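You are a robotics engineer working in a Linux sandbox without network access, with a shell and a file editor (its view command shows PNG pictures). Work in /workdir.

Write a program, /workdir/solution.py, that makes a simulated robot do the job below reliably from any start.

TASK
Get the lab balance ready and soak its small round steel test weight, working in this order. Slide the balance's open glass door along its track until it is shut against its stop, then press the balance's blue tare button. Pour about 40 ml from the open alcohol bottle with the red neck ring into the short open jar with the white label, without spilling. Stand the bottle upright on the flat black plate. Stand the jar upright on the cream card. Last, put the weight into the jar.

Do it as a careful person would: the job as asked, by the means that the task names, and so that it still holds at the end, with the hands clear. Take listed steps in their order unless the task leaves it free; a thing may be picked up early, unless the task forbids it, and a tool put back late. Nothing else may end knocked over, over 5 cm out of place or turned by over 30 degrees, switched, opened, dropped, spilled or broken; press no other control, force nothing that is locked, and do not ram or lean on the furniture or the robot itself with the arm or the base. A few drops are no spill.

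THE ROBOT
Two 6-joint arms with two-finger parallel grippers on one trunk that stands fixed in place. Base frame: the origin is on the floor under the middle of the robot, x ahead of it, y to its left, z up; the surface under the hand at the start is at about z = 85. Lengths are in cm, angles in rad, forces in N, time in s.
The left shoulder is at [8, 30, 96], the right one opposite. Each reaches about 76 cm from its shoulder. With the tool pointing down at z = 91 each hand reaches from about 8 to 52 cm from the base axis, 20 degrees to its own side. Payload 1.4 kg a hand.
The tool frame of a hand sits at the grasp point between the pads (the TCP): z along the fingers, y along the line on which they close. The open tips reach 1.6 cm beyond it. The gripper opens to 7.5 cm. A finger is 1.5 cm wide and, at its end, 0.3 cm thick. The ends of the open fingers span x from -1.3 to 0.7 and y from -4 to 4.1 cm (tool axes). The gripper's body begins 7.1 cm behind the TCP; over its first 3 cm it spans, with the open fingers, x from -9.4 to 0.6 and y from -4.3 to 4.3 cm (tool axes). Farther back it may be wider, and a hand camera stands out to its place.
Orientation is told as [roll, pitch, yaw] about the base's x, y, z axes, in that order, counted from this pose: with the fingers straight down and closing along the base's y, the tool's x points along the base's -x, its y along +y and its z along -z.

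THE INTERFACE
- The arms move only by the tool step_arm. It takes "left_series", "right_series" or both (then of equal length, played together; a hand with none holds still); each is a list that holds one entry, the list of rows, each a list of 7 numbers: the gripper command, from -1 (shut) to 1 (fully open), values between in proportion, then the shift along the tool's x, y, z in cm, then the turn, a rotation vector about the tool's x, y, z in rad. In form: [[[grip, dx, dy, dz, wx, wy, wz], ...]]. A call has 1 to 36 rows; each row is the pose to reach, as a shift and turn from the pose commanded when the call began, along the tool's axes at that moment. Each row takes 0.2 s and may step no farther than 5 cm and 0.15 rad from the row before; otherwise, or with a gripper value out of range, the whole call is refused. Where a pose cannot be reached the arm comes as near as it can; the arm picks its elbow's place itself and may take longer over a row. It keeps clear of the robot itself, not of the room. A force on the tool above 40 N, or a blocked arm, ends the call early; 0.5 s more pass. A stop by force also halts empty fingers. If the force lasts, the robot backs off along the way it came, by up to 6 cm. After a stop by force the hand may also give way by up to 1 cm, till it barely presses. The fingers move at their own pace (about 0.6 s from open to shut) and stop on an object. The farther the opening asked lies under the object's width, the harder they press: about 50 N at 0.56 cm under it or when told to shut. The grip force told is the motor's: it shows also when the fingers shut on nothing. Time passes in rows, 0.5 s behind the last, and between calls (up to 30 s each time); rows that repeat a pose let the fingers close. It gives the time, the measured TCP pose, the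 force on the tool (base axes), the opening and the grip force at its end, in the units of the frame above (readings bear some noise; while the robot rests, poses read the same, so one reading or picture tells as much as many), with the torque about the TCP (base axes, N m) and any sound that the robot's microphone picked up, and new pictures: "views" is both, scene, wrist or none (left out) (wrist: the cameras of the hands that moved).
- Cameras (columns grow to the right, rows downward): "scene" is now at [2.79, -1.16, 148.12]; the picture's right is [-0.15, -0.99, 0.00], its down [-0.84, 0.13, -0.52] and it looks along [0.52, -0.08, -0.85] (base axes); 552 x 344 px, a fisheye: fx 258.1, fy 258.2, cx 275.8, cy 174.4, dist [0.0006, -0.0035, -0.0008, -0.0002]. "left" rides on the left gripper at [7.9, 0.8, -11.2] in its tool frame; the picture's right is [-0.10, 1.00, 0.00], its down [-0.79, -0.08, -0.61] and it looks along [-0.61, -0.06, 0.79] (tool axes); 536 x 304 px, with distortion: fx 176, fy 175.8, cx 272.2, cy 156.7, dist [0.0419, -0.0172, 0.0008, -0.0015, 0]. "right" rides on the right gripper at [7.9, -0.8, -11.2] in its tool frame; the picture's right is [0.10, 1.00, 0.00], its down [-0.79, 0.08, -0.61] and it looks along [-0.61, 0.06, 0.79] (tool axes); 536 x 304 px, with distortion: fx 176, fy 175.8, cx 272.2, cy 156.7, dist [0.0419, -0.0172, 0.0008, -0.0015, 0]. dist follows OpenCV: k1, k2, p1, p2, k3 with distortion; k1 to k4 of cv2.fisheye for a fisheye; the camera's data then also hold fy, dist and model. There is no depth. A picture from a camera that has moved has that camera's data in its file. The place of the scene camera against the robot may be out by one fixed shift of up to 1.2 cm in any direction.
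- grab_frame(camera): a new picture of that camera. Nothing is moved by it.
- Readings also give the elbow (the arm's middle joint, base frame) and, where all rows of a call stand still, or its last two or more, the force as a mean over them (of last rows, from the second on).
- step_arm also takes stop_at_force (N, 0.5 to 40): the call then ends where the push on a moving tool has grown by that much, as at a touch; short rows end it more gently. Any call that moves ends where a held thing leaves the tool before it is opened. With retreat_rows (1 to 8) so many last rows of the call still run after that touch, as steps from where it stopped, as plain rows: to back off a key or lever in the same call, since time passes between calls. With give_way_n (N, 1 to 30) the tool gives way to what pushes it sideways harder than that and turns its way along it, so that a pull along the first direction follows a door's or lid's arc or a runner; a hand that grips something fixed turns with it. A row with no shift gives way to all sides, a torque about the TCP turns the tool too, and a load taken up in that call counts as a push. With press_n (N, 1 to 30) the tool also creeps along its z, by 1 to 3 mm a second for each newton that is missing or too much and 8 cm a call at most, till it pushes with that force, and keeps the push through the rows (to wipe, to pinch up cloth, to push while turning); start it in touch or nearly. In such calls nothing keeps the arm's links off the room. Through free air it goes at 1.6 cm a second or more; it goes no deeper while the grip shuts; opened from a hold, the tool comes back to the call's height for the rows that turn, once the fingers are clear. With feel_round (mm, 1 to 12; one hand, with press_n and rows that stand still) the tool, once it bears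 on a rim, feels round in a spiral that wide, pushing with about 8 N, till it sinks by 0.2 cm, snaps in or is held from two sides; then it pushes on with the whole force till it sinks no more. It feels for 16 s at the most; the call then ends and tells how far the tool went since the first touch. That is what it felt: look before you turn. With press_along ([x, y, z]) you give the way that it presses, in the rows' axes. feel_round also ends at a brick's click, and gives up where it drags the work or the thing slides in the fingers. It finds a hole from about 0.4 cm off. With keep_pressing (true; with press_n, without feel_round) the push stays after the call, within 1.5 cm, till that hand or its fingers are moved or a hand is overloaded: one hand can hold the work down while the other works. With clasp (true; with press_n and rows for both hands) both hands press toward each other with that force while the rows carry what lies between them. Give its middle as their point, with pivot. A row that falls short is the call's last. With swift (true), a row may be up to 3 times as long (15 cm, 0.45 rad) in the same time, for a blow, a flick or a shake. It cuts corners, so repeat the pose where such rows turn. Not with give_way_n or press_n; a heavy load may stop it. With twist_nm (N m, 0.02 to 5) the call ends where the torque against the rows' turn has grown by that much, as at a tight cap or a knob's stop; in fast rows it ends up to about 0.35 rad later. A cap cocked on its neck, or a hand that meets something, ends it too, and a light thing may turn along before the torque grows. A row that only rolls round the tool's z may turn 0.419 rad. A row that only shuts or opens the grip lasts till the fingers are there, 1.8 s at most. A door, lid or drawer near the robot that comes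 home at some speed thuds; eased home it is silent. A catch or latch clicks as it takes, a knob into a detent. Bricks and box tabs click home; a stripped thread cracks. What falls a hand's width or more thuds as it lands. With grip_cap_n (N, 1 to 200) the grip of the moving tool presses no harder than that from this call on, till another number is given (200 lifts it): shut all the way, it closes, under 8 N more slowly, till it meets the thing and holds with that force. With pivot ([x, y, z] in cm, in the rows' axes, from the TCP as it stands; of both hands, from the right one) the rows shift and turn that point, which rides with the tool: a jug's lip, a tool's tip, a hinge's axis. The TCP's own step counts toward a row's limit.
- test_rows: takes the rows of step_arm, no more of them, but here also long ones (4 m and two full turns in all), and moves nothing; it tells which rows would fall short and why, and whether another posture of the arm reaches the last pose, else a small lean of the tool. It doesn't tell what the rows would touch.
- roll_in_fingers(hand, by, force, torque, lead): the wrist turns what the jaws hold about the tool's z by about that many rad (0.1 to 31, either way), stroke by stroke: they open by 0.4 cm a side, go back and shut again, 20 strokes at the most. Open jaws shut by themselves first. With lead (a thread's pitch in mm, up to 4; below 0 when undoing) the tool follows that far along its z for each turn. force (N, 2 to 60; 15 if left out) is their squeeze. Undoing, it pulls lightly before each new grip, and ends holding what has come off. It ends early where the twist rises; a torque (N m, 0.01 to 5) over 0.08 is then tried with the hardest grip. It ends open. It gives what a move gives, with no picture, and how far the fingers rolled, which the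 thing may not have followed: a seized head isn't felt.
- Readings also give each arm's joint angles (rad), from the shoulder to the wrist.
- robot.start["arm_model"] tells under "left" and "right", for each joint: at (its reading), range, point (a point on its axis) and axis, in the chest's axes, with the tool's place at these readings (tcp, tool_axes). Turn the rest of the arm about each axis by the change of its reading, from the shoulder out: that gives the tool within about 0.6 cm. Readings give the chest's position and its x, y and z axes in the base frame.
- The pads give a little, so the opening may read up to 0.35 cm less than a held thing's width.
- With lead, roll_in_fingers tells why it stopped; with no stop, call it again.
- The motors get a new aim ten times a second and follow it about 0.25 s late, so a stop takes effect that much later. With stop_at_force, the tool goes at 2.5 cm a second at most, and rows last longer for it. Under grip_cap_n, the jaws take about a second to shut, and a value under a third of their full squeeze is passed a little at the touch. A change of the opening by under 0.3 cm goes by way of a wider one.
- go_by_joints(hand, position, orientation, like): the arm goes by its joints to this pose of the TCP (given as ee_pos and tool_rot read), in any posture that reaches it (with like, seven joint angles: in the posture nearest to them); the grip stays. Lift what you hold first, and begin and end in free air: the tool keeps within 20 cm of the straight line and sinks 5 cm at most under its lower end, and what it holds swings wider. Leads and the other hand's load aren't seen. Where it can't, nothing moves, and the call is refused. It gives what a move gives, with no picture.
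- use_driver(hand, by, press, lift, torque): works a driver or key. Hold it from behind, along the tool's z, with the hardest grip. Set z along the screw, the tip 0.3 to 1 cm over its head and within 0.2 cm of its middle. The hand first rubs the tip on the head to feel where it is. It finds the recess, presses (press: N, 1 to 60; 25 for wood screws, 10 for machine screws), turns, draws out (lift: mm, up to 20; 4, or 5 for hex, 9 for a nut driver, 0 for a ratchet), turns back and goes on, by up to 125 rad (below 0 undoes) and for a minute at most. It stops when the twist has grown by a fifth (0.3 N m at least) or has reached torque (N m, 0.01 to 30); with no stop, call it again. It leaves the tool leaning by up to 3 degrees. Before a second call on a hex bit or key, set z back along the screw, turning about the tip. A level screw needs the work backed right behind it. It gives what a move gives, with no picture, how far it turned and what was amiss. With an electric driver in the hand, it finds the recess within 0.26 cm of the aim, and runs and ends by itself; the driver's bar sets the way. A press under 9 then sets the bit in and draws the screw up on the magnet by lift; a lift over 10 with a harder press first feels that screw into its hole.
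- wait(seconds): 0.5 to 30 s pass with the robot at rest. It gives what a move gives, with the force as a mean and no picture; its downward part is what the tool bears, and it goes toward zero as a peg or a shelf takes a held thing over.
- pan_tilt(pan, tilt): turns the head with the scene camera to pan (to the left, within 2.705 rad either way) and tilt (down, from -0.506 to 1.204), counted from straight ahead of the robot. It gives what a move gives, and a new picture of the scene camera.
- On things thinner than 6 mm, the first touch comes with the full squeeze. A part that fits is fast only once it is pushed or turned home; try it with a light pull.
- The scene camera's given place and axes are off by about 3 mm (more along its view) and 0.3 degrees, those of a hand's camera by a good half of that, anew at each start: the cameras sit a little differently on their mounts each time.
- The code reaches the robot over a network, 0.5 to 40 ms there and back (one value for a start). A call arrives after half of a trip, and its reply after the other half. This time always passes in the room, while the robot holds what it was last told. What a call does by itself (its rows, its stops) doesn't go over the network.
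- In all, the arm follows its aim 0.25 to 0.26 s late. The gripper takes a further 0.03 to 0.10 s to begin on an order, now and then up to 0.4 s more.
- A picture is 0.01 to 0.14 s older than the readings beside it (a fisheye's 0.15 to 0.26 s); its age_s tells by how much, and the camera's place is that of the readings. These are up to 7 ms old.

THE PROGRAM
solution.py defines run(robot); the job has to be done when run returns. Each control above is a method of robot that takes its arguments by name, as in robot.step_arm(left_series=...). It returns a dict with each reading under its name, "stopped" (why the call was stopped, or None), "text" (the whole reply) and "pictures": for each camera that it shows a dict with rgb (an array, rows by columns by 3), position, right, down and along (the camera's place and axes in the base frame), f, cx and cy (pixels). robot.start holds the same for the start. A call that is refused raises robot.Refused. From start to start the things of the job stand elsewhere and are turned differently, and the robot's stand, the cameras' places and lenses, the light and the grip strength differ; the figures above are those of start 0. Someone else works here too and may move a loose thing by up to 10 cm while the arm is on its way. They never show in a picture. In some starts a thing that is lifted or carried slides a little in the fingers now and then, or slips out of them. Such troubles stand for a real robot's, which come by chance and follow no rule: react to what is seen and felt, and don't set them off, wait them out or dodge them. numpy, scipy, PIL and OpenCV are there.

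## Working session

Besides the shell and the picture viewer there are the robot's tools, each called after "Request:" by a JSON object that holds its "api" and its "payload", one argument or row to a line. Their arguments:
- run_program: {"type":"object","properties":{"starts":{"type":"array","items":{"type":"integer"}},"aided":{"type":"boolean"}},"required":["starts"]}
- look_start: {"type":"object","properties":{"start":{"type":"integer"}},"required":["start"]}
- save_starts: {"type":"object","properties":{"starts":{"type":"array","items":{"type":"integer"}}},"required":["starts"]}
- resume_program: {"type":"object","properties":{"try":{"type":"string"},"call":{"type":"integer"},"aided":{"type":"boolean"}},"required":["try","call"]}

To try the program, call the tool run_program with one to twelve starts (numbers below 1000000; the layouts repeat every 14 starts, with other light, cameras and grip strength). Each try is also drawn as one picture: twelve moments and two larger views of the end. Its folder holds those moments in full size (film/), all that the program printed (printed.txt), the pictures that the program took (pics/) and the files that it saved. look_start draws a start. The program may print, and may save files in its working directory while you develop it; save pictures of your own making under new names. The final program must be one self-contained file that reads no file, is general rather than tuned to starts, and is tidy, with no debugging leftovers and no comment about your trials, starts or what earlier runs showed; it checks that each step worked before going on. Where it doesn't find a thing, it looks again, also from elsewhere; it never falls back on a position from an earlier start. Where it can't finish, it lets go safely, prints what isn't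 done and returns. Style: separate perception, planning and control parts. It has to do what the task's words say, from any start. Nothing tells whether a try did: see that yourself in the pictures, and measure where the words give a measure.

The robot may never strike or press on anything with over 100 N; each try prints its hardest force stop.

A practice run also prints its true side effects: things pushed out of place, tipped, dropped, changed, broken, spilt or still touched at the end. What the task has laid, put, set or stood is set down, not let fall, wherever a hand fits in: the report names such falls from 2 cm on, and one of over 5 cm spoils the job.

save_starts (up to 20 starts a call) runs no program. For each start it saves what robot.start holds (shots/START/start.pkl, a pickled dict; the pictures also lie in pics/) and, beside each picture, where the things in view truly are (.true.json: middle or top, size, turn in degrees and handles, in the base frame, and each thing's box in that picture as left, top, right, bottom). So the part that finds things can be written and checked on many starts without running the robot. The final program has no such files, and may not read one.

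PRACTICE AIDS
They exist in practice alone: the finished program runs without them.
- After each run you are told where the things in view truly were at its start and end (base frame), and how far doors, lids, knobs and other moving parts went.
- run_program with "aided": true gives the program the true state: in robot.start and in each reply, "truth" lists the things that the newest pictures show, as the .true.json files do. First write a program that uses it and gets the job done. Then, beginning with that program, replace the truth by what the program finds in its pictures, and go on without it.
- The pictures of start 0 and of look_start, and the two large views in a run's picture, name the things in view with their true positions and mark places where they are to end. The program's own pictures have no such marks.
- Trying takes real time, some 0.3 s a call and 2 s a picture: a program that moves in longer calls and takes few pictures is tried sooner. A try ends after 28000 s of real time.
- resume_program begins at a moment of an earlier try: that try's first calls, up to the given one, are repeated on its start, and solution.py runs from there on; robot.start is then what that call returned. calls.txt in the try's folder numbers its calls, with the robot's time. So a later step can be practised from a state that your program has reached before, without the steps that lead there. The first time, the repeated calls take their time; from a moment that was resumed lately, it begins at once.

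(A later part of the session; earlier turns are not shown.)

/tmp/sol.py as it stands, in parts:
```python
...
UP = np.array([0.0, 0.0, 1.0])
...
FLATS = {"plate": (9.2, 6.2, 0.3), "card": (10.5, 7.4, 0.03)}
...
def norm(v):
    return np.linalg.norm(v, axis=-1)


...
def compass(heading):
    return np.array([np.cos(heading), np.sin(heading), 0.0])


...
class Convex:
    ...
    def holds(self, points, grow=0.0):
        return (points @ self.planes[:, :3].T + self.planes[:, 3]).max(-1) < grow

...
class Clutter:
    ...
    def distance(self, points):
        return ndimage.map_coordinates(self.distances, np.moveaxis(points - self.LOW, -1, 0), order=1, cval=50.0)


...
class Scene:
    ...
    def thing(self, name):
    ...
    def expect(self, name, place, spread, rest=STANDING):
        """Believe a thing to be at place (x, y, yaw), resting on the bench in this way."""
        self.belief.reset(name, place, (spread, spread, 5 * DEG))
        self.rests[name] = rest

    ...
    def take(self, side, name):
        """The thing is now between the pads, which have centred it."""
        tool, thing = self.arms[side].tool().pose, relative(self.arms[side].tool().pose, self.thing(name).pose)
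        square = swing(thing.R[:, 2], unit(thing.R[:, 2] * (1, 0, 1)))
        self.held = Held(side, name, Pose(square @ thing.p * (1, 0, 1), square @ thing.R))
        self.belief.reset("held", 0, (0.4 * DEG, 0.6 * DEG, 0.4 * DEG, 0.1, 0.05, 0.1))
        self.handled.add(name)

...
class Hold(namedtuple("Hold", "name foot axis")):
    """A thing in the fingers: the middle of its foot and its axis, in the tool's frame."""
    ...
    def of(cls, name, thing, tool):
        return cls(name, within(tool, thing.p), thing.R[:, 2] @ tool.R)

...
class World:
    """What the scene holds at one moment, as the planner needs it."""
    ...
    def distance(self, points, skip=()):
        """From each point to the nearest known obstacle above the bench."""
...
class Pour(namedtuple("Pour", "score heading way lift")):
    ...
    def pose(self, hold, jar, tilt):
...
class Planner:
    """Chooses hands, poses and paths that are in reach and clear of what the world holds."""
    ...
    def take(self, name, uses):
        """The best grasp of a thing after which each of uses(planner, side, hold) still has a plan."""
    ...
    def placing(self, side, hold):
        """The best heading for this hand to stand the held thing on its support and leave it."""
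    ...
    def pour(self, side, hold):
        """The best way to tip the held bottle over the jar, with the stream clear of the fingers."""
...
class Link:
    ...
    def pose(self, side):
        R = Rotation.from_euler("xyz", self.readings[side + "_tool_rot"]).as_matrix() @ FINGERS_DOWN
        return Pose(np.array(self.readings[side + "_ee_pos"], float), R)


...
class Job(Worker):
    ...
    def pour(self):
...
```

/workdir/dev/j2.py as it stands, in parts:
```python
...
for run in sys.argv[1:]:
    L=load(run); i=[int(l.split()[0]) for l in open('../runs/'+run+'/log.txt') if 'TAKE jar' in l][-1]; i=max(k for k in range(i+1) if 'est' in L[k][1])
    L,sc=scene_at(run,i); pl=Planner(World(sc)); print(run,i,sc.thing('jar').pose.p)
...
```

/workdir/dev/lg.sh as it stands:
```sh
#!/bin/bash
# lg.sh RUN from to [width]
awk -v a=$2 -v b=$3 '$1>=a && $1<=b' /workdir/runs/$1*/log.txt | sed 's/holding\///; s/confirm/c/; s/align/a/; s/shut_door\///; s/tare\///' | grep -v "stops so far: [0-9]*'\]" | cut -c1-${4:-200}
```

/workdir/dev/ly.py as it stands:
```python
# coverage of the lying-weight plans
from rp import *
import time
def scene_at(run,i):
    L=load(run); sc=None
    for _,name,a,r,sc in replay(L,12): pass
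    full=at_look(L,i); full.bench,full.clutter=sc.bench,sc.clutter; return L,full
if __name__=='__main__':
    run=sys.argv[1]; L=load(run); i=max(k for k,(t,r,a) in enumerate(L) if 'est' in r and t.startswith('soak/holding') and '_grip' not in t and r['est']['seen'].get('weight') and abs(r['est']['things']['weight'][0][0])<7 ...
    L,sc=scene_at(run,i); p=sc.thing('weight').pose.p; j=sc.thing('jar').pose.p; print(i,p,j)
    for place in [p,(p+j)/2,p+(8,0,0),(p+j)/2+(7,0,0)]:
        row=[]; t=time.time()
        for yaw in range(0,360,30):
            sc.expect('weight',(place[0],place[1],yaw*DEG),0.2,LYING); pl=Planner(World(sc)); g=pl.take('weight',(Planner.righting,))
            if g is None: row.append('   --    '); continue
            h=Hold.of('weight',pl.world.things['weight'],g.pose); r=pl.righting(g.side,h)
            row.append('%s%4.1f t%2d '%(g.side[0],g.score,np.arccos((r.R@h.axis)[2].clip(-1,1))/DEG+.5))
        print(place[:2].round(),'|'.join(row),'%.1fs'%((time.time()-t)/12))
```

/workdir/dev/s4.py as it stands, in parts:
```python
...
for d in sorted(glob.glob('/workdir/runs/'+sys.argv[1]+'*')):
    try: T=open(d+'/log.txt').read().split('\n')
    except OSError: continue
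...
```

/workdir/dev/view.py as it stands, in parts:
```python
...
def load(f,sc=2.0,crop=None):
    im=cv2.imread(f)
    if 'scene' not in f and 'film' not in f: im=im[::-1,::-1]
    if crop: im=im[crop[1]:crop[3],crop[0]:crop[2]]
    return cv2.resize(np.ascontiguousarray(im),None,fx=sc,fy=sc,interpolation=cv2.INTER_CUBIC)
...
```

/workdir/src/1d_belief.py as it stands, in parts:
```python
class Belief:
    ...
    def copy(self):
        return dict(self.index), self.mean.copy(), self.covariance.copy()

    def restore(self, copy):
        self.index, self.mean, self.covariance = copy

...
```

```bash
cd /workdir/dev; ./lg.sh 025_start25 155 172 170; ./lg.sh 021_start41 123 137 170; python V.py 025_start25 4 1 - 158 159 160 161 2>&1 | tail -1
```

```text
158 stand:2231/c L fin+95 car+98 jar+68 pla+86 bot+68 bal+87 bea?85 | d 0.10 0.0 | car[0.2 0.2] pla[0.2 0.1] bot[0.2 0.1] jar[0.3 0.1]
159 soak/c S bot+65 pla+88 car+85 jar+50 wei!42 bal+88 bea+75 but+94 kno+82 | car[0.2 0.2] pla[0.2 0. ] bot[0.2 0.1] jar[0.2 0.1]
159   find weight scene False [51.11 46.3  85.  ]   [0.42 0.75]
161   find weight scene True [51.11 46.3  85.  ] [51.14 46.29 85.  ] 0.0 [0.86 1.  ]
161   TAKE weight left 5.0 head 19.85 lean 30.0
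164 soak/travel/c L fin+90 wei+92 bal+79 but+93 | d 0.04 0.1 | wei[0.4 0.3]
166 soak/travel/c L fin+91 wei+88 bal+82 but+90 | d 0.06 0.1 | wei[0.4 0.2]
168 soak/_grip:2013/a/c L fin+89 wei+89 bal+82 but+91 | d 0.02 0.0 | wei[0.4 0.2]
168   a True [0.19 0.17 0.04] [ 0.27 -0.5   0.44]
172 soak/_grip:2016/a/c L fin+91 wei+89 bal?82 but+94 | d 0.02 0.0 | wei[0.4 0.2]
172   a True [ 0.16 -0.11 -0.05] [-0.06 -0.2  -0.26]
123 stand:2219/c R fin+93 car+96 pla+87 jar+68 bot+79 wei+73 bal+75 bea+65 | d 0.06 0.1 | car[-0. -0.] pla[-0.1 -0.2] bot[-0.1 -0. ] jar[ 0.  -0.1] wei[-0.  -0.1]
124 soak/c S bot+55 wei+79 bal+91 bea+60 but+91 kno+82 | bot[-0.1 -0. ] wei[-0.1 -0.1]
124   TAKE weight right 4.8 head 18.84 lean 38.0
127 soak/travel/c R fin+88 wei+74 bal+84 kno+87 | d 0.12 0.1 | wei[-0.1 -0.1]
129 soak/travel/c R fin+89 wei+78 bal+81 | d 0.11 0.1 | wei[-0.1 -0.1]
131 soak/_grip:2012/a/c R fin+93 wei!23 but?97 | d 0.00 0.0 | 
132 soak/_grip:2012/a/c S car?25 bot+66 pla+83 wei!25 bal+85 bea+58 but+75 kno+79 | pla[-0.1 -0.2] bot[-0.1 -0. ]
132   find weight scene True [ 63.35 -10.43  85.  ] [ 60.76 -14.95  85.  ] 0.0 [0.84 1.  ]
132   a False [ 2.65  4.33 -0.01] [-0.01 -0.22 -0.07]
134 soak/inspect_weight R fin+85 wei+80 bal+83 | d 0.10 0.1 | wei[ 0.1 -0.1]
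134   find weight right True [ 60.71 -15.03  85.  ] [ 60.68 -15.06  85.  ] 0.0 [0.8 1. ]
134   INSPECT False [ 60.68 -15.06  -0.53] [([60.6, -14.9, 86.8], 180.0, 0)]
134   TAKE weight right 5.0 head 15.26 lean 30.0
136 soak/_grip:2012/a/c R fin+93 wei+85 bal?85 but+96 | d 0.07 0.1 | wei[ 0.1 -0.2]
136   a True [-0.03 -0.08 -0.04] [0.18 0.19 0.08]
IndexError: list index out of range
```

View /tmp/v.png

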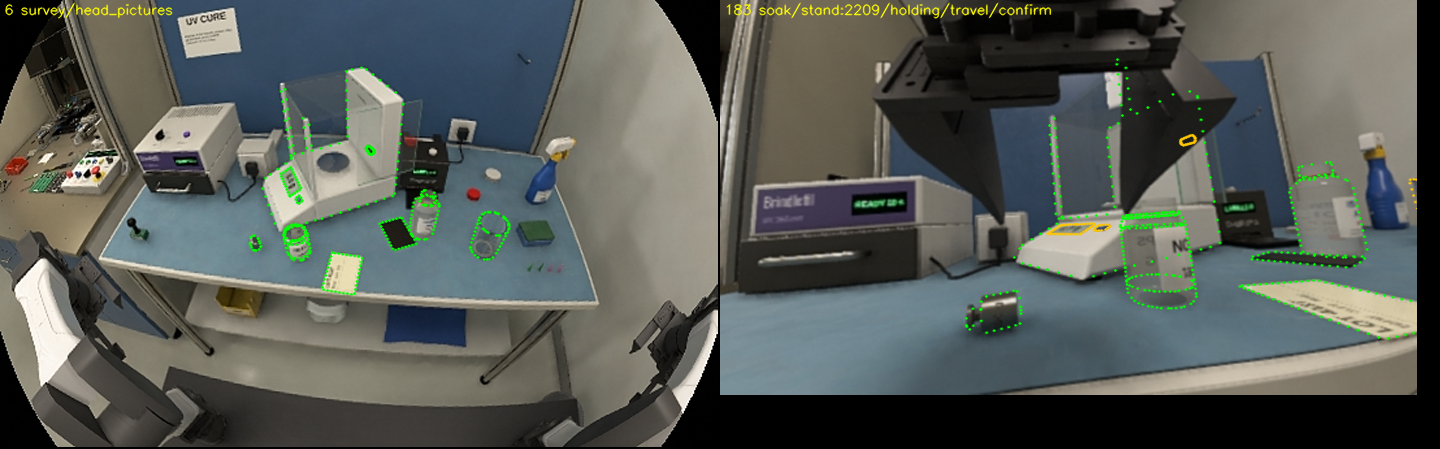

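```bash
cd /workdir/dev; export MALLOC_TRIM_THRESHOLD_=1000000000 MALLOC_MMAP_THRESHOLD_=1000000000 OMP_NUM_THREADS=1; rm -f /tmp/v.png; cat > cov.py <<'E'
# plan coverage with one loose thing moved
from ly import *
RAD={'bottle':3.1,'jar':2.8,'weight':1.2,'plate':4.5,'card':5.0,'beaker':3.8}
def put(sc,n,p,yaw=None): sc.expect(n,(p[0],p[1],sc.belief[n][2] if yaw is None else yaw),0.2)
def chain(sc,moved,to):
    """names of the steps that have no plan"""
    P=lambda: Planner(World(sc)); bad=[]
    def move(n):
        if n==moved: put(sc,n,to)
    def hold(n,g): return Hold.of(n,sc.thing(n).pose,g.pose)
    move('bottle'); key=(moved=='bottle')
    g=P().take('bottle',(Planner.pour,Planner.placing)) if key or 'g' not in C else C['g']
    if not key: C['g']=g
    if g is None: return ['take bottle']
    move('jar'); h=hold('bottle',g)
    if moved=='jar' and not P().pour(g.side,h):
        g=P().take('bottle',(Planner.pour,Planner.placing))
        if g is None: return ['pour']
        bad.append('(regrip)'); h=hold('bottle',g)
    move('plate')
    if not P().placing(g.side,h): return bad+['place bottle']
    put(sc,'bottle',sc.thing('plate').pose.p)
    g=P().take('jar',(Planner.placing,))
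    if g is None: return bad+['take jar']
    h=hold('jar',g); move('card')
    if not P().placing(g.side,h): return bad+['place jar']
    put(sc,'jar',sc.thing('card').pose.p); move('weight')
    if P().take('weight',(Planner.dipping,)) is None: return bad+['take weight']
    return bad
rng=np.random.default_rng(1)
for run in sys.argv[2:]:
    L=load(run); i=[int(l.split()[0]) for l in open('../runs/'+run+'/log.txt') if 'TAKE bottle' in l][0]; i=max(k for k in range(i+1) if 'est' in L[k][1])
    L,sc=scene_at(run,i); b,r=sc.belief.copy(),dict(sc.rests); C={}; out=[]; tot=0
    for n in ('bottle','jar','plate','card','weight'):
        k=0
        for _ in range(200):
            sc.belief.restore(b); b=sc.belief.copy(); sc.rests=dict(r); w=World(sc); p=w.things[n].p
            to=p+rng.uniform(5,10)*compass(rng.uniform(0,7))
            if not sc.bench.holds(to[None],-RAD[n])[0] or w.distance(to[None]+2*UP,(n,))[0]<RAD[n]+1.5 or sc.clutter.distance(to[None]+2*UP)[0]<RAD[n]+1: continue
            if any(norm(to-w.things[o].p)<RAD[n]+RAD[o]+0.5 for o in FLATS if o!=n): continue
            bad=chain(sc,n,to); k+=1; tot+=1
            if bad: out.append('%s(%d,%d)>(%d,%d) %s'%(n,*p[:2],*to[:2],' '.join(bad)))
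            if k==int(sys.argv[1]): break
    print(run,tot,'; '.join(out),flush=True)
E
grep -n "def restore" -A4 ../src/1d_belief.py; grep -n "def copy" -A3 ../src/1d_belief.py
(python cov.py 6 025_start28 021_start15 021_start16 021_start17 025_start18 021_start19 021_start20 > /tmp/c1.txt 2>&1 &  python cov.py 6 021_start21 021_start22 025_start37 025_start25 025_start26 025_start55 > /tmp/c2.txt 2>&1; wait); cat /tmp/c1.txt /tmp/c2.txt
```

```text
21:    def restore(self, copy):
22-        self.index, self.mean, self.covariance = copy
23-
24-    def reset(self, name, mean, spread):
25-        """Start a group anew."""
18:    def copy(self):
19-        return dict(self.index), self.mean.copy(), self.covariance.copy()
20-
21-    def restore(self, copy):
025_start28 24 
021_start15 24 jar(58,14)>(55,22) pour
021_start16 24 bottle(66,-23)>(69,-30) take bottle
021_start17 24 plate(45,-20)>(47,-29) place bottle
025_start18 24 bottle(63,-10)>(69,-12) take bottle; bottle(63,-10)>(70,-16) take bottle
021_start19 24 jar(53,11)>(59,13) (regrip)
021_start20 24 plate(57,-17)>(66,-19) place bottle
021_start21 21 
021_start22 24 
025_start37 24 
025_start25 24 bottle(66,-10)>(72,-10) take bottle; bottle(66,-10)>(71,-11) take bottle
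025_start26 24 bottle(71,-21)>(73,-30) take bottle; jar(55,14)>(61,13) pour
025_start55 24 
```

```bash
cd /workdir; ls; cat build.sh; wc -l src/*
```

```text
build.sh
dev
pics
runs
shots
solution.py
src
start0
tab.py
#!/bin/bash
# build.sh [dev [extra.py]] : concatenates src into solution.py
cd /workdir; cat $(ls src/*.py | sort) > solution.py
if [ "$1" = dev ]; then [ -n "$2" ] && cat "$2" >> solution.py; cat dev/logwrap.py >> solution.py; fi
python3 -c "import solution" && wc -l solution.py; rm -rf __pycache__
   202 src/0_base.py
    43 src/1a_camera.py
   124 src/1b_bodies.py
   168 src/1c_edges.py
    75 src/1d_belief.py
   175 src/1e_colours.py
   327 src/1f_scene.py
   182 src/2a_model.py
   337 src/2b_plan.py
   141 src/3_control.py
   536 src/4_job.py
  2310 total
```

```bash
cd /workdir; cat src/4_job.py
```

```text
# ======================================================================================
# The job
# ======================================================================================

class Dropped(Failed):
    """The held thing has left the fingers."""


class Worker:
    """Looks, moves, takes and sets down, using the three parts above."""

    HEAD_TILT = 0.85
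    EMPTY = 0.3

    def __init__(self, robot):
        self.link = Link(robot)
        chest = np.array(robot.start["chest position"])
        self.scene = Scene({side: Kinematics(robot.start["arm_model"][side], chest) for side in SIDES},
                           {side: self.link.pose(side) for side in SIDES})
        self.arms = {side: Arm(self.link, self.scene.arms[side]) for side in SIDES}
        self.pan, self.calibrated, self.origin, self.newest = 0.0, set(), None, {}

    @property
    def world(self):
        return World(self.scene)

    @property
    def planner(self):
        return Planner(self.world)

    def place(self, name):
        return self.scene.thing(name).pose.p

    def hold(self, arm):
        """How this arm holds a thing, or None."""
        held = self.scene.held
        if held and held.side == arm.side:
            return Hold.of(held.name, self.scene.thing(held.name).pose, arm.pose)
        return None

    def check_hold(self):
        held = self.scene.held
        if held and self.arms[held.side].opening < self.EMPTY:
            raise Dropped(f"the {held.name} slipped out of the fingers")

    def picture(self, source):
        self.check_hold()
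        return Look(source, self.link.call("grab_frame", camera=source)["pictures"][source])

    def look(self, source):
        """Observe with a camera, unless that was done since the robot last moved."""
        key = source, self.link.readings["time"]
        if key not in self.newest:
            self.newest = {key: self.picture(source)}
            self.scene.observe(self.newest[key])
            if source == "scene":
                self.scene.find_moved(self.newest[key])
        return self.newest[key]

    def head_pictures(self):
        """Pictures from the head's camera: straight at the bench first, then turned other ways."""
        for turn, tilt in ((0, 0), (-0.35, -0.1), (0.35, -0.1), (0, 0.2)):
            reply = self.link.call("pan_tilt", pan=self.pan + turn, tilt=self.HEAD_TILT + tilt)
            yield Look("scene", reply["pictures"]["scene"])

    def face_bench(self):
        if norm(np.array(self.link.readings["head pan, tilt"]) - (self.pan, self.HEAD_TILT)) > 0.05:
            self.link.call("pan_tilt", pan=self.pan, tilt=self.HEAD_TILT)

    def survey(self):
        """Take the hands up and out of the view, and find the things."""
        for arm in self.arms.values():
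            start = level(arm.pose.p)
            arm.move(Pose(start + UP * (BENCH + 12.5), arm.pose.R),
                     Pose(start + (-10, 0, BENCH + 16), aim(0, 28 * DEG)), speed=18.0)
            arm.follow(sweep(arm.kinematics, arm.pose, parked(arm.kinematics)), speed=18.0)
        self.pan = mat_bearing(next(self.head_pictures()).view)
        for look in self.head_pictures():
            self.scene.survey(look)
            if set(TEMPLATES) - set(self.scene.rests) <= {"beaker"}:
                break
        self.face_bench()
        if "balance" not in self.scene.rests:
            raise Failed("the balance cannot be found")

    def search(self, name):
        """Look for a thing all over the bench, with the head's camera and then with the hands'."""
        known = name in self.scene.rests
        around = self.place(name if known else "balance")
        for arm in self.arms.values():
            self.withdraw(arm, BENCH + 18)
        found = any(self.scene.find(look, name, around, radius)
                    for look in self.head_pictures() for radius in ((14.0, 35.0) if known else (80.0,)))
        self.face_bench()
        for arm in sorted(self.arms.values(), key=lambda arm: norm(arm.kinematics.base - around)):
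            for pose in [] if found or self.hold(arm) else self.planner.lookouts(arm.side, around):
                self.travel(self.ready(arm.side), pose)
                look = self.look(arm.side)
                if self.scene.find(look, name, around, 25.0):
                    return
        if not found:
            raise Failed(f"the {name} cannot be found")

    def confirm(self, name, arm=None):
        """Whether a thing is still in its place. If it is not, it is found anew."""
        if name not in self.scene.rests:
            self.search(name)
            return False
        before, looks = self.place(name), []
        for source in ([arm.side] if arm else []) + ["scene"]:
            looks.append(self.look(source))
            if looks[-1].seen[name]:
                break
        else:
            if arm and looks[0].seen[name] is False and self.scene.find(looks[0], name, before):
                self.scene.observe(looks[0])
            elif any(look.seen[name] is False for look in looks):
                self.search(name)
                return False
            else:
                self.scene.find(looks[-1], name, before, elsewhere=True)
        return norm(self.place(name) - before) < 1.5

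    def inspect_weight(self):
        """See from near by whether the weight stands or lies, and which way."""
        for _ in range(3):
            plan = self.planner.near_look(self.place("weight"))
            if plan is None:
                raise Failed("the weight is out of reach")
            arm = self.ready(plan.side)
            self.open_hand(arm, GRIPS["weight"][0])
            self.travel(arm, near_look_pose(self.place("weight"), plan.R))
            if self.scene.find(self.look(arm.side), "weight", self.place("weight"), 8.0):
                return
            self.search("weight")
        raise Failed("the weight cannot be seen from near by")

    def open_hand(self, arm, width):
        """Set the empty fingers to a width, drawing them back first if they would have little room."""
        if self.planner.room(arm.side, through(arm.pose, arm.pose), width).min() < 2 and width > arm.opening + 0.5:
            arm.move(self.planner.escape(arm.side, arm.pose, arm.opening), speed=8.0)
        arm.set_opening(width)

    def travel(self, arm, goal, watched=None, lowest=0.0):
        """Go to a pose by a free way; False if, seen from on the way, the watched thing has moved."""
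        for _ in range(4):
            hold = self.hold(arm)
            path = self.planner.route(arm.side, arm.pose, goal, arm.opening, hold, lowest)
            if path is None:
                arm.move(self.planner.escape(arm.side, arm.pose, arm.opening, hold), speed=6.0)
                continue
            to_go = lengths_along(path)[-1] - lengths_along(path)
            halts = [np.argmax(to_go < rest) for rest in (18, 8) if watched and to_go[0] > rest + 5]
            for first, last in zip([0] + halts, halts + [len(to_go)]):
                if first and not self.confirm(watched, arm):
                    return False
                arrived = arm.follow(at(path, slice(first, last + 1)), *((8.0, 0.45) if hold else (18.0, 0.7)))
                self.check_hold()
                if not arrived:
                    break
            if arrived or norm(arm.pose.p - goal.p) < 1.5:
                return True
        raise Failed(f"the {arm.side} hand cannot get to where it is needed")

    def align(self, arm, goal, watched=None, tolerance=0.2):
        """Bring the tool to goal() by turns of moving and looking; False if the watched thing has moved."""
        for _ in range(3):
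            arm.settle(goal(), 0.7 * tolerance, tries=3)
            if not watched:
                self.look(arm.side)
            elif not self.confirm(watched, arm):
                return False
            if norm(arm.pose.p - goal().p) < tolerance:
                break
        return norm(arm.pose.p - goal().p) < 3 * tolerance

    def _over_origin(self, arm, height):
        """The pose that has the held thing so high over the spot from which it was taken."""
        hold, (spot, R) = self.hold(arm), self.origin
        return hold.over(spot + height * UP, R if hold.name == "weight" else hold.upright(bearing(R[:, 2])))

    def withdraw(self, arm, lowest=0.0):
        """Take an arm out of the way: to where it waits, or with a thing to where that was taken."""
        goal = self._over_origin(arm, CARRYING_HEIGHT) if self.hold(arm) else parked(arm.kinematics)
        if norm(arm.pose.p - goal.p) + 10 * norm(rotvec(arm.pose.R @ goal.R.T)) > 3:
            self.travel(arm, goal, lowest=0.0 if self.hold(arm) else lowest)

    def ready(self, side):
        """The arm of this side, with the other out of its way and its errors known."""
        arm = self.arms[side]
        for other in self.arms.values():
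            if other is not arm and not self.hold(other):
                self.withdraw(other)
        if side not in self.calibrated:
            good = 0
            for pose in self.planner.lookouts(side, self.place("balance")):
                self.travel(arm, pose)
                good += self.scene.calibrate(self.picture(side))
                if good == 2:
                    break
            if not good:
                raise Failed(f"the {side} hand's camera does not show the things where they should be")
            self.calibrated.add(side)
        return arm

    def holding(self, name, *uses):
        """The arm that holds a thing, which is picked up first if need be, in a way that suits these uses."""
        for attempt in range(9):
            if self.scene.held:
                return self.arms[self.scene.held.side]
            if name == "weight" and (attempt or name in self.scene.handled):
                self.inspect_weight()
            else:
                self.confirm(name)
            toppled = lies(self.scene.thing(name).pose)
            grasp = self.planner.take(name, [Planner.righting] if toppled else uses)
            if grasp is None:
                raise Failed(f"no hand can take the {name} in a way that serves")
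            arm = self.ready(grasp.side)
            self.open_hand(arm, GRIPS[name][0])
            if self.travel(arm, shifted(grasp.near, self.place(name) - grasp.foot), name):
                self._grip(arm, name, grasp)
            if toppled and self.scene.held:
                self._right(arm)
        raise Failed(f"the {name} could not be picked up")

    def _right(self, arm):
        """Set the weight, which was taken lying, down in a better way."""
        plan = self.planner.righting(arm.side, self.hold(arm))
        if plan is not None:
            self.origin = Pose(plan.spot, plan.R)
        self.empty_hands()

    def _grip(self, arm, name, grasp):
        """Slide the fingers round a thing, shut them and lift it; the hand goes back if that fails."""
        def goal(share):
            return shifted(between(grasp.near, grasp.pose, share), self.place(name) - grasp.foot)

        if not self.align(arm, partial(goal, 0), name, 0.4):
            return
        near = goal(0)
        if all(self.align(arm, partial(goal, share), name) for share in (0.5, 1)) and self._shut_on(arm, name):
            self.origin = Pose(level(self.place(name)) + BENCH * UP, arm.pose.R)
            self.scene.take(arm.side, name)
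            arm.move(shifted(arm.pose, CARRYING_HEIGHT * UP), speed=4.0, force=UP * LOADS[name])
            self.look(arm.side)
        elif norm(arm.pose.p - near.p) < 12:
            arm.move(near, speed=6.0)

    def _shut_on(self, arm, name):
        """Shut the fingers on a thing; False, with the fingers open again, if they do not stop at its width."""
        toppled = lies(self.scene.thing(name).pose)
        for _ in range(3):
            arm.set_opening(0, grip_cap_n=SQUEEZES[name])
            miss = arm.opening - (2 * SHAPES[name].radius if toppled else WIDTHS[name])
            if -0.8 < miss < 0.45:
                return True
            arm.set_opening(GRIPS[name][0])
            if name != "weight" or toppled or miss < 0:
                break
            # The tips have met the weight's body instead of its head.
            arm.move(shifted(arm.pose, 0.25 * UP), speed=2.0)
        return False

    def set_down(self, arm, pose):
        """Lower the held thing, which pose(height) has so high over its place; let go and draw the hand back."""
        name = self.scene.held.name
        self.align(arm, partial(pose, 0.7), tolerance=0.25)
        for depth in (0.2, 0.6, 1.2):
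            arm.move(pose(-depth), speed=2.0, force=(0, 0, 0))
            self.look(arm.side)
            if arm.pose.p[2] < pose(0.3).p[2]:
                break
        self.scene.release(0.25, carried(pose(0), self.hold(arm).balls()[:, :3])[:, 2].min() - BENCH)
        arm.move(arm.pose, fresh=True)
        arm.set_opening(GRIPS[name][0])
        arm.move(backed_off(name, shifted(arm.pose, 0.2 * UP)), speed=5.0)

    def empty_hands(self):
        """Put what is held back where it was taken."""
        self.check_hold()
        if self.scene.held:
            arm = self.arms[self.scene.held.side]
            self.withdraw(arm)
            self.set_down(arm, partial(self._over_origin, arm))

    def recover(self):
        """After a slip: draw the empty hand back and find the thing again."""
        arm, name = self.arms[self.scene.held.side], self.scene.held.name
        self.scene.release(1.5)
        clear = shifted(arm.pose, 6 * UP) if name == "weight" else backed_off(name, arm.pose)
        for _ in range(3):
            if arm.move(clear, speed=5.0, force=(0, 0, 0), fresh=True):
                break
        self.search(name)

    def persist(self, step):
        """Do a step, beginning it anew after each slip."""
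        for _ in range(5):
            try:
                return step()
            except Dropped:
                self.recover()
        raise Failed("things keep slipping out of the fingers")

    def stand_down(self):
        """Set down what is held, and take both hands clear of the bench."""
        self.empty_hands()
        for arm in self.arms.values():
            self.withdraw(arm)


class Job(Worker):
    """The steps of the task. Each checks its result, tries again if need be, and raises Failed at last."""

    def shut_door(self):
        for _ in range(4):
            plan = self.planner.door()
            if plan is None:
                raise Failed("no hand reaches the door's knob")
            arm = self.ready(plan.side)
            if self._push_door(arm, plan.R):
                return
        raise Failed("the door does not stay shut")

    def _push_door(self, arm, R):
        def pose(behind, out):
            """Behind the knob as it stands now."""
            return behind_knob(self.world.balance, R, self.world.balance.gap + behind, out)

        def at_stop(short, out=0.0):
            return behind_knob(self.world.balance, R, short, out)

        arm.set_opening(3.0)
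        self.travel(arm, pose(1.2, 6))
        self.align(arm, partial(pose, 1.2, 5), tolerance=0.6)
        self.align(arm, partial(pose, 1.2, 2.5), tolerance=0.3)
        arm.set_opening(0)
        self.align(arm, partial(pose, 1.2, 0))
        along = self.world.balance.axes[:, 0]
        if self.world.balance.gap > 2.5:
            arm.move(at_stop(2.0), speed=4.0)
            self.scene.expect_gap((at_stop(0).p - arm.pose.p) @ along, 0.4)
            self.look(arm.side)
        arm.move(at_stop(0.8), speed=1.0)
        arm.move(at_stop(-0.2), speed=0.35)
        arm.move(at_stop(-0.2), speed=0.4, force=2.5 * along)
        short = (at_stop(0).p - arm.pose.p) @ along
        stopped = abs(short) < 0.7
        self.scene.expect_gap(0, 0.3 if stopped else 3.0)
        arm.move(at_stop(short + 0.3), speed=3.0, force=(0, 0, 0), fresh=True)
        arm.move(at_stop(short + 1.0, 0.2), at_stop(short + 1.2, 5), speed=5.0)
        arm.set_opening(3.0)
        for source in (arm.side, "scene"):
            if self.look(source).seen.get("knob"):
                return stopped and self.world.balance.gap < 0.4
        self.scene.expect_gap(Balance.TRACK / 2, 3.0)
        self.withdraw(arm)
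        return self.look("scene").seen.get("knob") and self.world.balance.gap < 0.4

    def tare(self):
        for force in (3.0, 4.0, 5.0, 6.0):
            plan = self.planner.button()
            if plan is None:
                raise Failed("no hand reaches the tare button")
            if self._press_button(self.ready(plan.side), plan.R, force):
                return
        raise Failed("the tare button does not click")

    def _press_button(self, arm, R, force):
        def pose(height):
            return over_button(self.world.balance, R, height)

        normal = self.world.balance.axes @ Balance.PANEL_NORMAL
        arm.set_opening(3.0)
        self.travel(arm, pose(4))
        self.align(arm, partial(pose, 4), tolerance=0.6)
        self.align(arm, partial(pose, 2), tolerance=0.25)
        arm.set_opening(0)
        aligned, clicks = self.align(arm, partial(pose, 0.9), tolerance=0.17), self.link.clicks
        if aligned:
            arm.move(pose(-0.2), speed=1.5)
            arm.move(pose(-0.2), speed=2.0, force=-force * normal)
            arm.move(pose(0.3), speed=4.0, force=(0, 0, 0), fresh=True)
        arm.move(pose(4), speed=6.0)
        return self.link.clicks > clicks

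    def pour(self):
        self.confirm("jar")
        self.confirm("plate")
        for _ in range(6):
            arm = self.holding("bottle", Planner.pour, Planner.placing)
            plan = self._holds_well(arm) and self.planner.pour(arm.side, self.hold(arm))
            if not plan:
                self.empty_hands()
            elif self.travel(arm, plan.pose(self.hold(arm), self.place("jar"), 0.0), "jar"):
                poured, jar = self._pour_out(arm, plan)
                if self._tilt() > 10 * DEG:
                    self._tip(arm, plan, jar, 0.0, 0.5)
                if poured:
                    return
        raise Failed("the bottle's lip could not be brought over the jar")

    def _holds_well(self, arm):
        """Whether the fingers still have the bottle by its belly."""
        return arm.opening > WIDTHS["bottle"] - 0.6

    def _tilt(self):
        return np.arccos(self.scene.thing("bottle").pose.R[2, 2].clip(-1, 1))

    def _tip(self, arm, plan, jar, tilt, spin):
        path = plan.pose(self.hold(arm), jar, np.linspace(self._tilt(), tilt, 16))
        arm.follow(blended(arm.pose, path), 6.0, spin)

    def _pour_out(self, arm, plan):
        """Tip the bottle until it can keep no more than is to stay in it. Tells whether it did, and over what place."""
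        def pose(tilt):
            return plan.pose(self.hold(arm), self.place("jar"), tilt)

        for tilt, tolerance in ((0, 0.8), (35, 0.6), (55, 0.35), (71, 0.2)):
            jar = self.place("jar")
            self._tip(arm, plan, jar, tilt * DEG, 0.35)
            if not (self.align(arm, partial(pose, tilt * DEG), "jar", tolerance) and self._holds_well(arm)):
                return False, jar
        goal = FIRST_DROP + AMOUNT / POURED_PER_TILT
        for _ in range(6):
            self._tip(arm, plan, self.place("jar"), min(goal, max(self._tilt() + 3 * DEG, FIRST_DROP + 2 * DEG)), 0.05)
            self.look(arm.side)
            if self._tilt() > goal - 0.3 * DEG:
                self.link.call("wait", seconds=4.0)
                self.look(arm.side)
                if self._tilt() > goal - 0.5 * DEG:
                    break
        poured = (self._tilt() - FIRST_DROP) * POURED_PER_TILT
        if abs(poured - AMOUNT) > 10:
            print(f"About {poured:.0f} ml were poured, not {AMOUNT:.0f}.")
        return True, self.place("jar")

    def stand(self, name):
        """Stand a thing on the middle of its support."""
        support = SUPPORTS[name]
        for _ in range(6):
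            self.confirm(support)
            if not self.scene.held and self.confirm(name) and self._stands(name):
                return
            arm = self.holding(name, Planner.placing)
            plan = self.planner.placing(arm.side, self.hold(arm))
            if plan is None:
                raise Failed(f"the {name} cannot be brought onto the {support}")

            def pose(height):
                return self.hold(arm).standing(self.world.top(support) + height * UP, plan.heading)

            above = partial(pose, CARRYING_HEIGHT)
            if self.travel(arm, above(), support) and self.align(arm, above, support, 0.4):
                self.set_down(arm, pose)
                if self.confirm(name, arm) and self._stands(name):
                    return
        raise Failed(f"the {name} does not stand on the {support}")

    def _stands(self, name):
        off = within(self.scene.thing(SUPPORTS[name]).pose, self.place(name))[:2]
        return (abs(off) < np.array(FLATS[SUPPORTS[name]][:2]) / 2 - SHAPES[name].radius + 0.8).all()

    def soak(self):
        for _ in range(5):
            if not self._stands("jar"):
                self.empty_hands()
                self.stand("jar")
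            arm = self.holding("weight", Planner.dipping)
            plan = self.planner.dipping(arm.side, self.hold(arm))
            if plan is None:
                self.empty_hands()
            elif self._dip(arm, plan):
                return
        raise Failed("the weight could not be lowered into the jar")

    def _dip(self, arm, plan):
        """Carry the weight low to the jar, lift it over the rim, lower it as far as the fingers fit, and let go."""
        def pose(share):
            return between(*plan.poses(self.hold(arm), self.place("jar")), share)

        beside = self.hold(arm).over(self.place("jar") - 7 * unit(level(plan.R[:, 2])) + CARRYING_HEIGHT * UP, plan.R)
        if self.planner.room(arm.side, through(beside, beside), arm.opening, self.hold(arm)).min() > 1.5:
            if not (self.travel(arm, beside, "jar") and self.confirm("jar", arm)):
                return False
        self.travel(arm, pose(0))
        above = pose(0)
        try:
            inside = all(self.align(arm, partial(pose, share), "jar", 0.18) for share in (0, 0.25, 0.65, 1))
        except Dropped:
            # From over the mouth, it can only have fallen into the jar.
            inside = norm(level(self.place("weight") - self.place("jar"))) < 1
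            if not inside:
                raise
        if inside:
            self._let_go_in_jar(arm)
        if norm(level(arm.pose.p - above.p)) < 3:
            arm.move(Pose(level(arm.pose.p) + UP * above.p[2], arm.pose.R), speed=4.0)
        return inside

    def _let_go_in_jar(self, arm):
        """Open no wider than needed and shut again, so that the fingers do not catch in the mouth."""
        self.scene.forget("weight")
        for wider in (0.4, 0.7, 1.0):
            arm.set_opening(WIDTHS["weight"] + wider)
            arm.set_opening(0)
            if arm.opening < self.EMPTY:
                return
        raise Failed("the weight sticks to the fingers")

    def review(self):
        """With the hands clear, see that the bottle and the jar are still where they belong."""
        self.stand_down()
        for name in SUPPORTS:
            self.confirm(name)
            if not self._stands(name):
                self.stand(name)


def run(robot):
    job = Job(robot)
    steps = [("find the things", job.survey), ("shut the door", job.shut_door), ("tare the balance", job.tare),
             ("pour the alcohol", job.pour), ("stand the bottle on the plate", partial(job.stand, "bottle")),
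             ("stand the jar on the card", partial(job.stand, "jar")), ("put the weight into the jar", job.soak),
             ("check the result", job.review)]
    try:
        while steps:
            job.persist(steps[0][1])
            steps.pop(0)
    except Exception as failure:
        print(f"Stopped, as {failure}. Not done: {'; '.join(name for name, _ in steps)}.")
    try:
        job.persist(job.stand_down)
    except Exception as failure:
        print(f"The hands may not be clear, as {failure}.")
```

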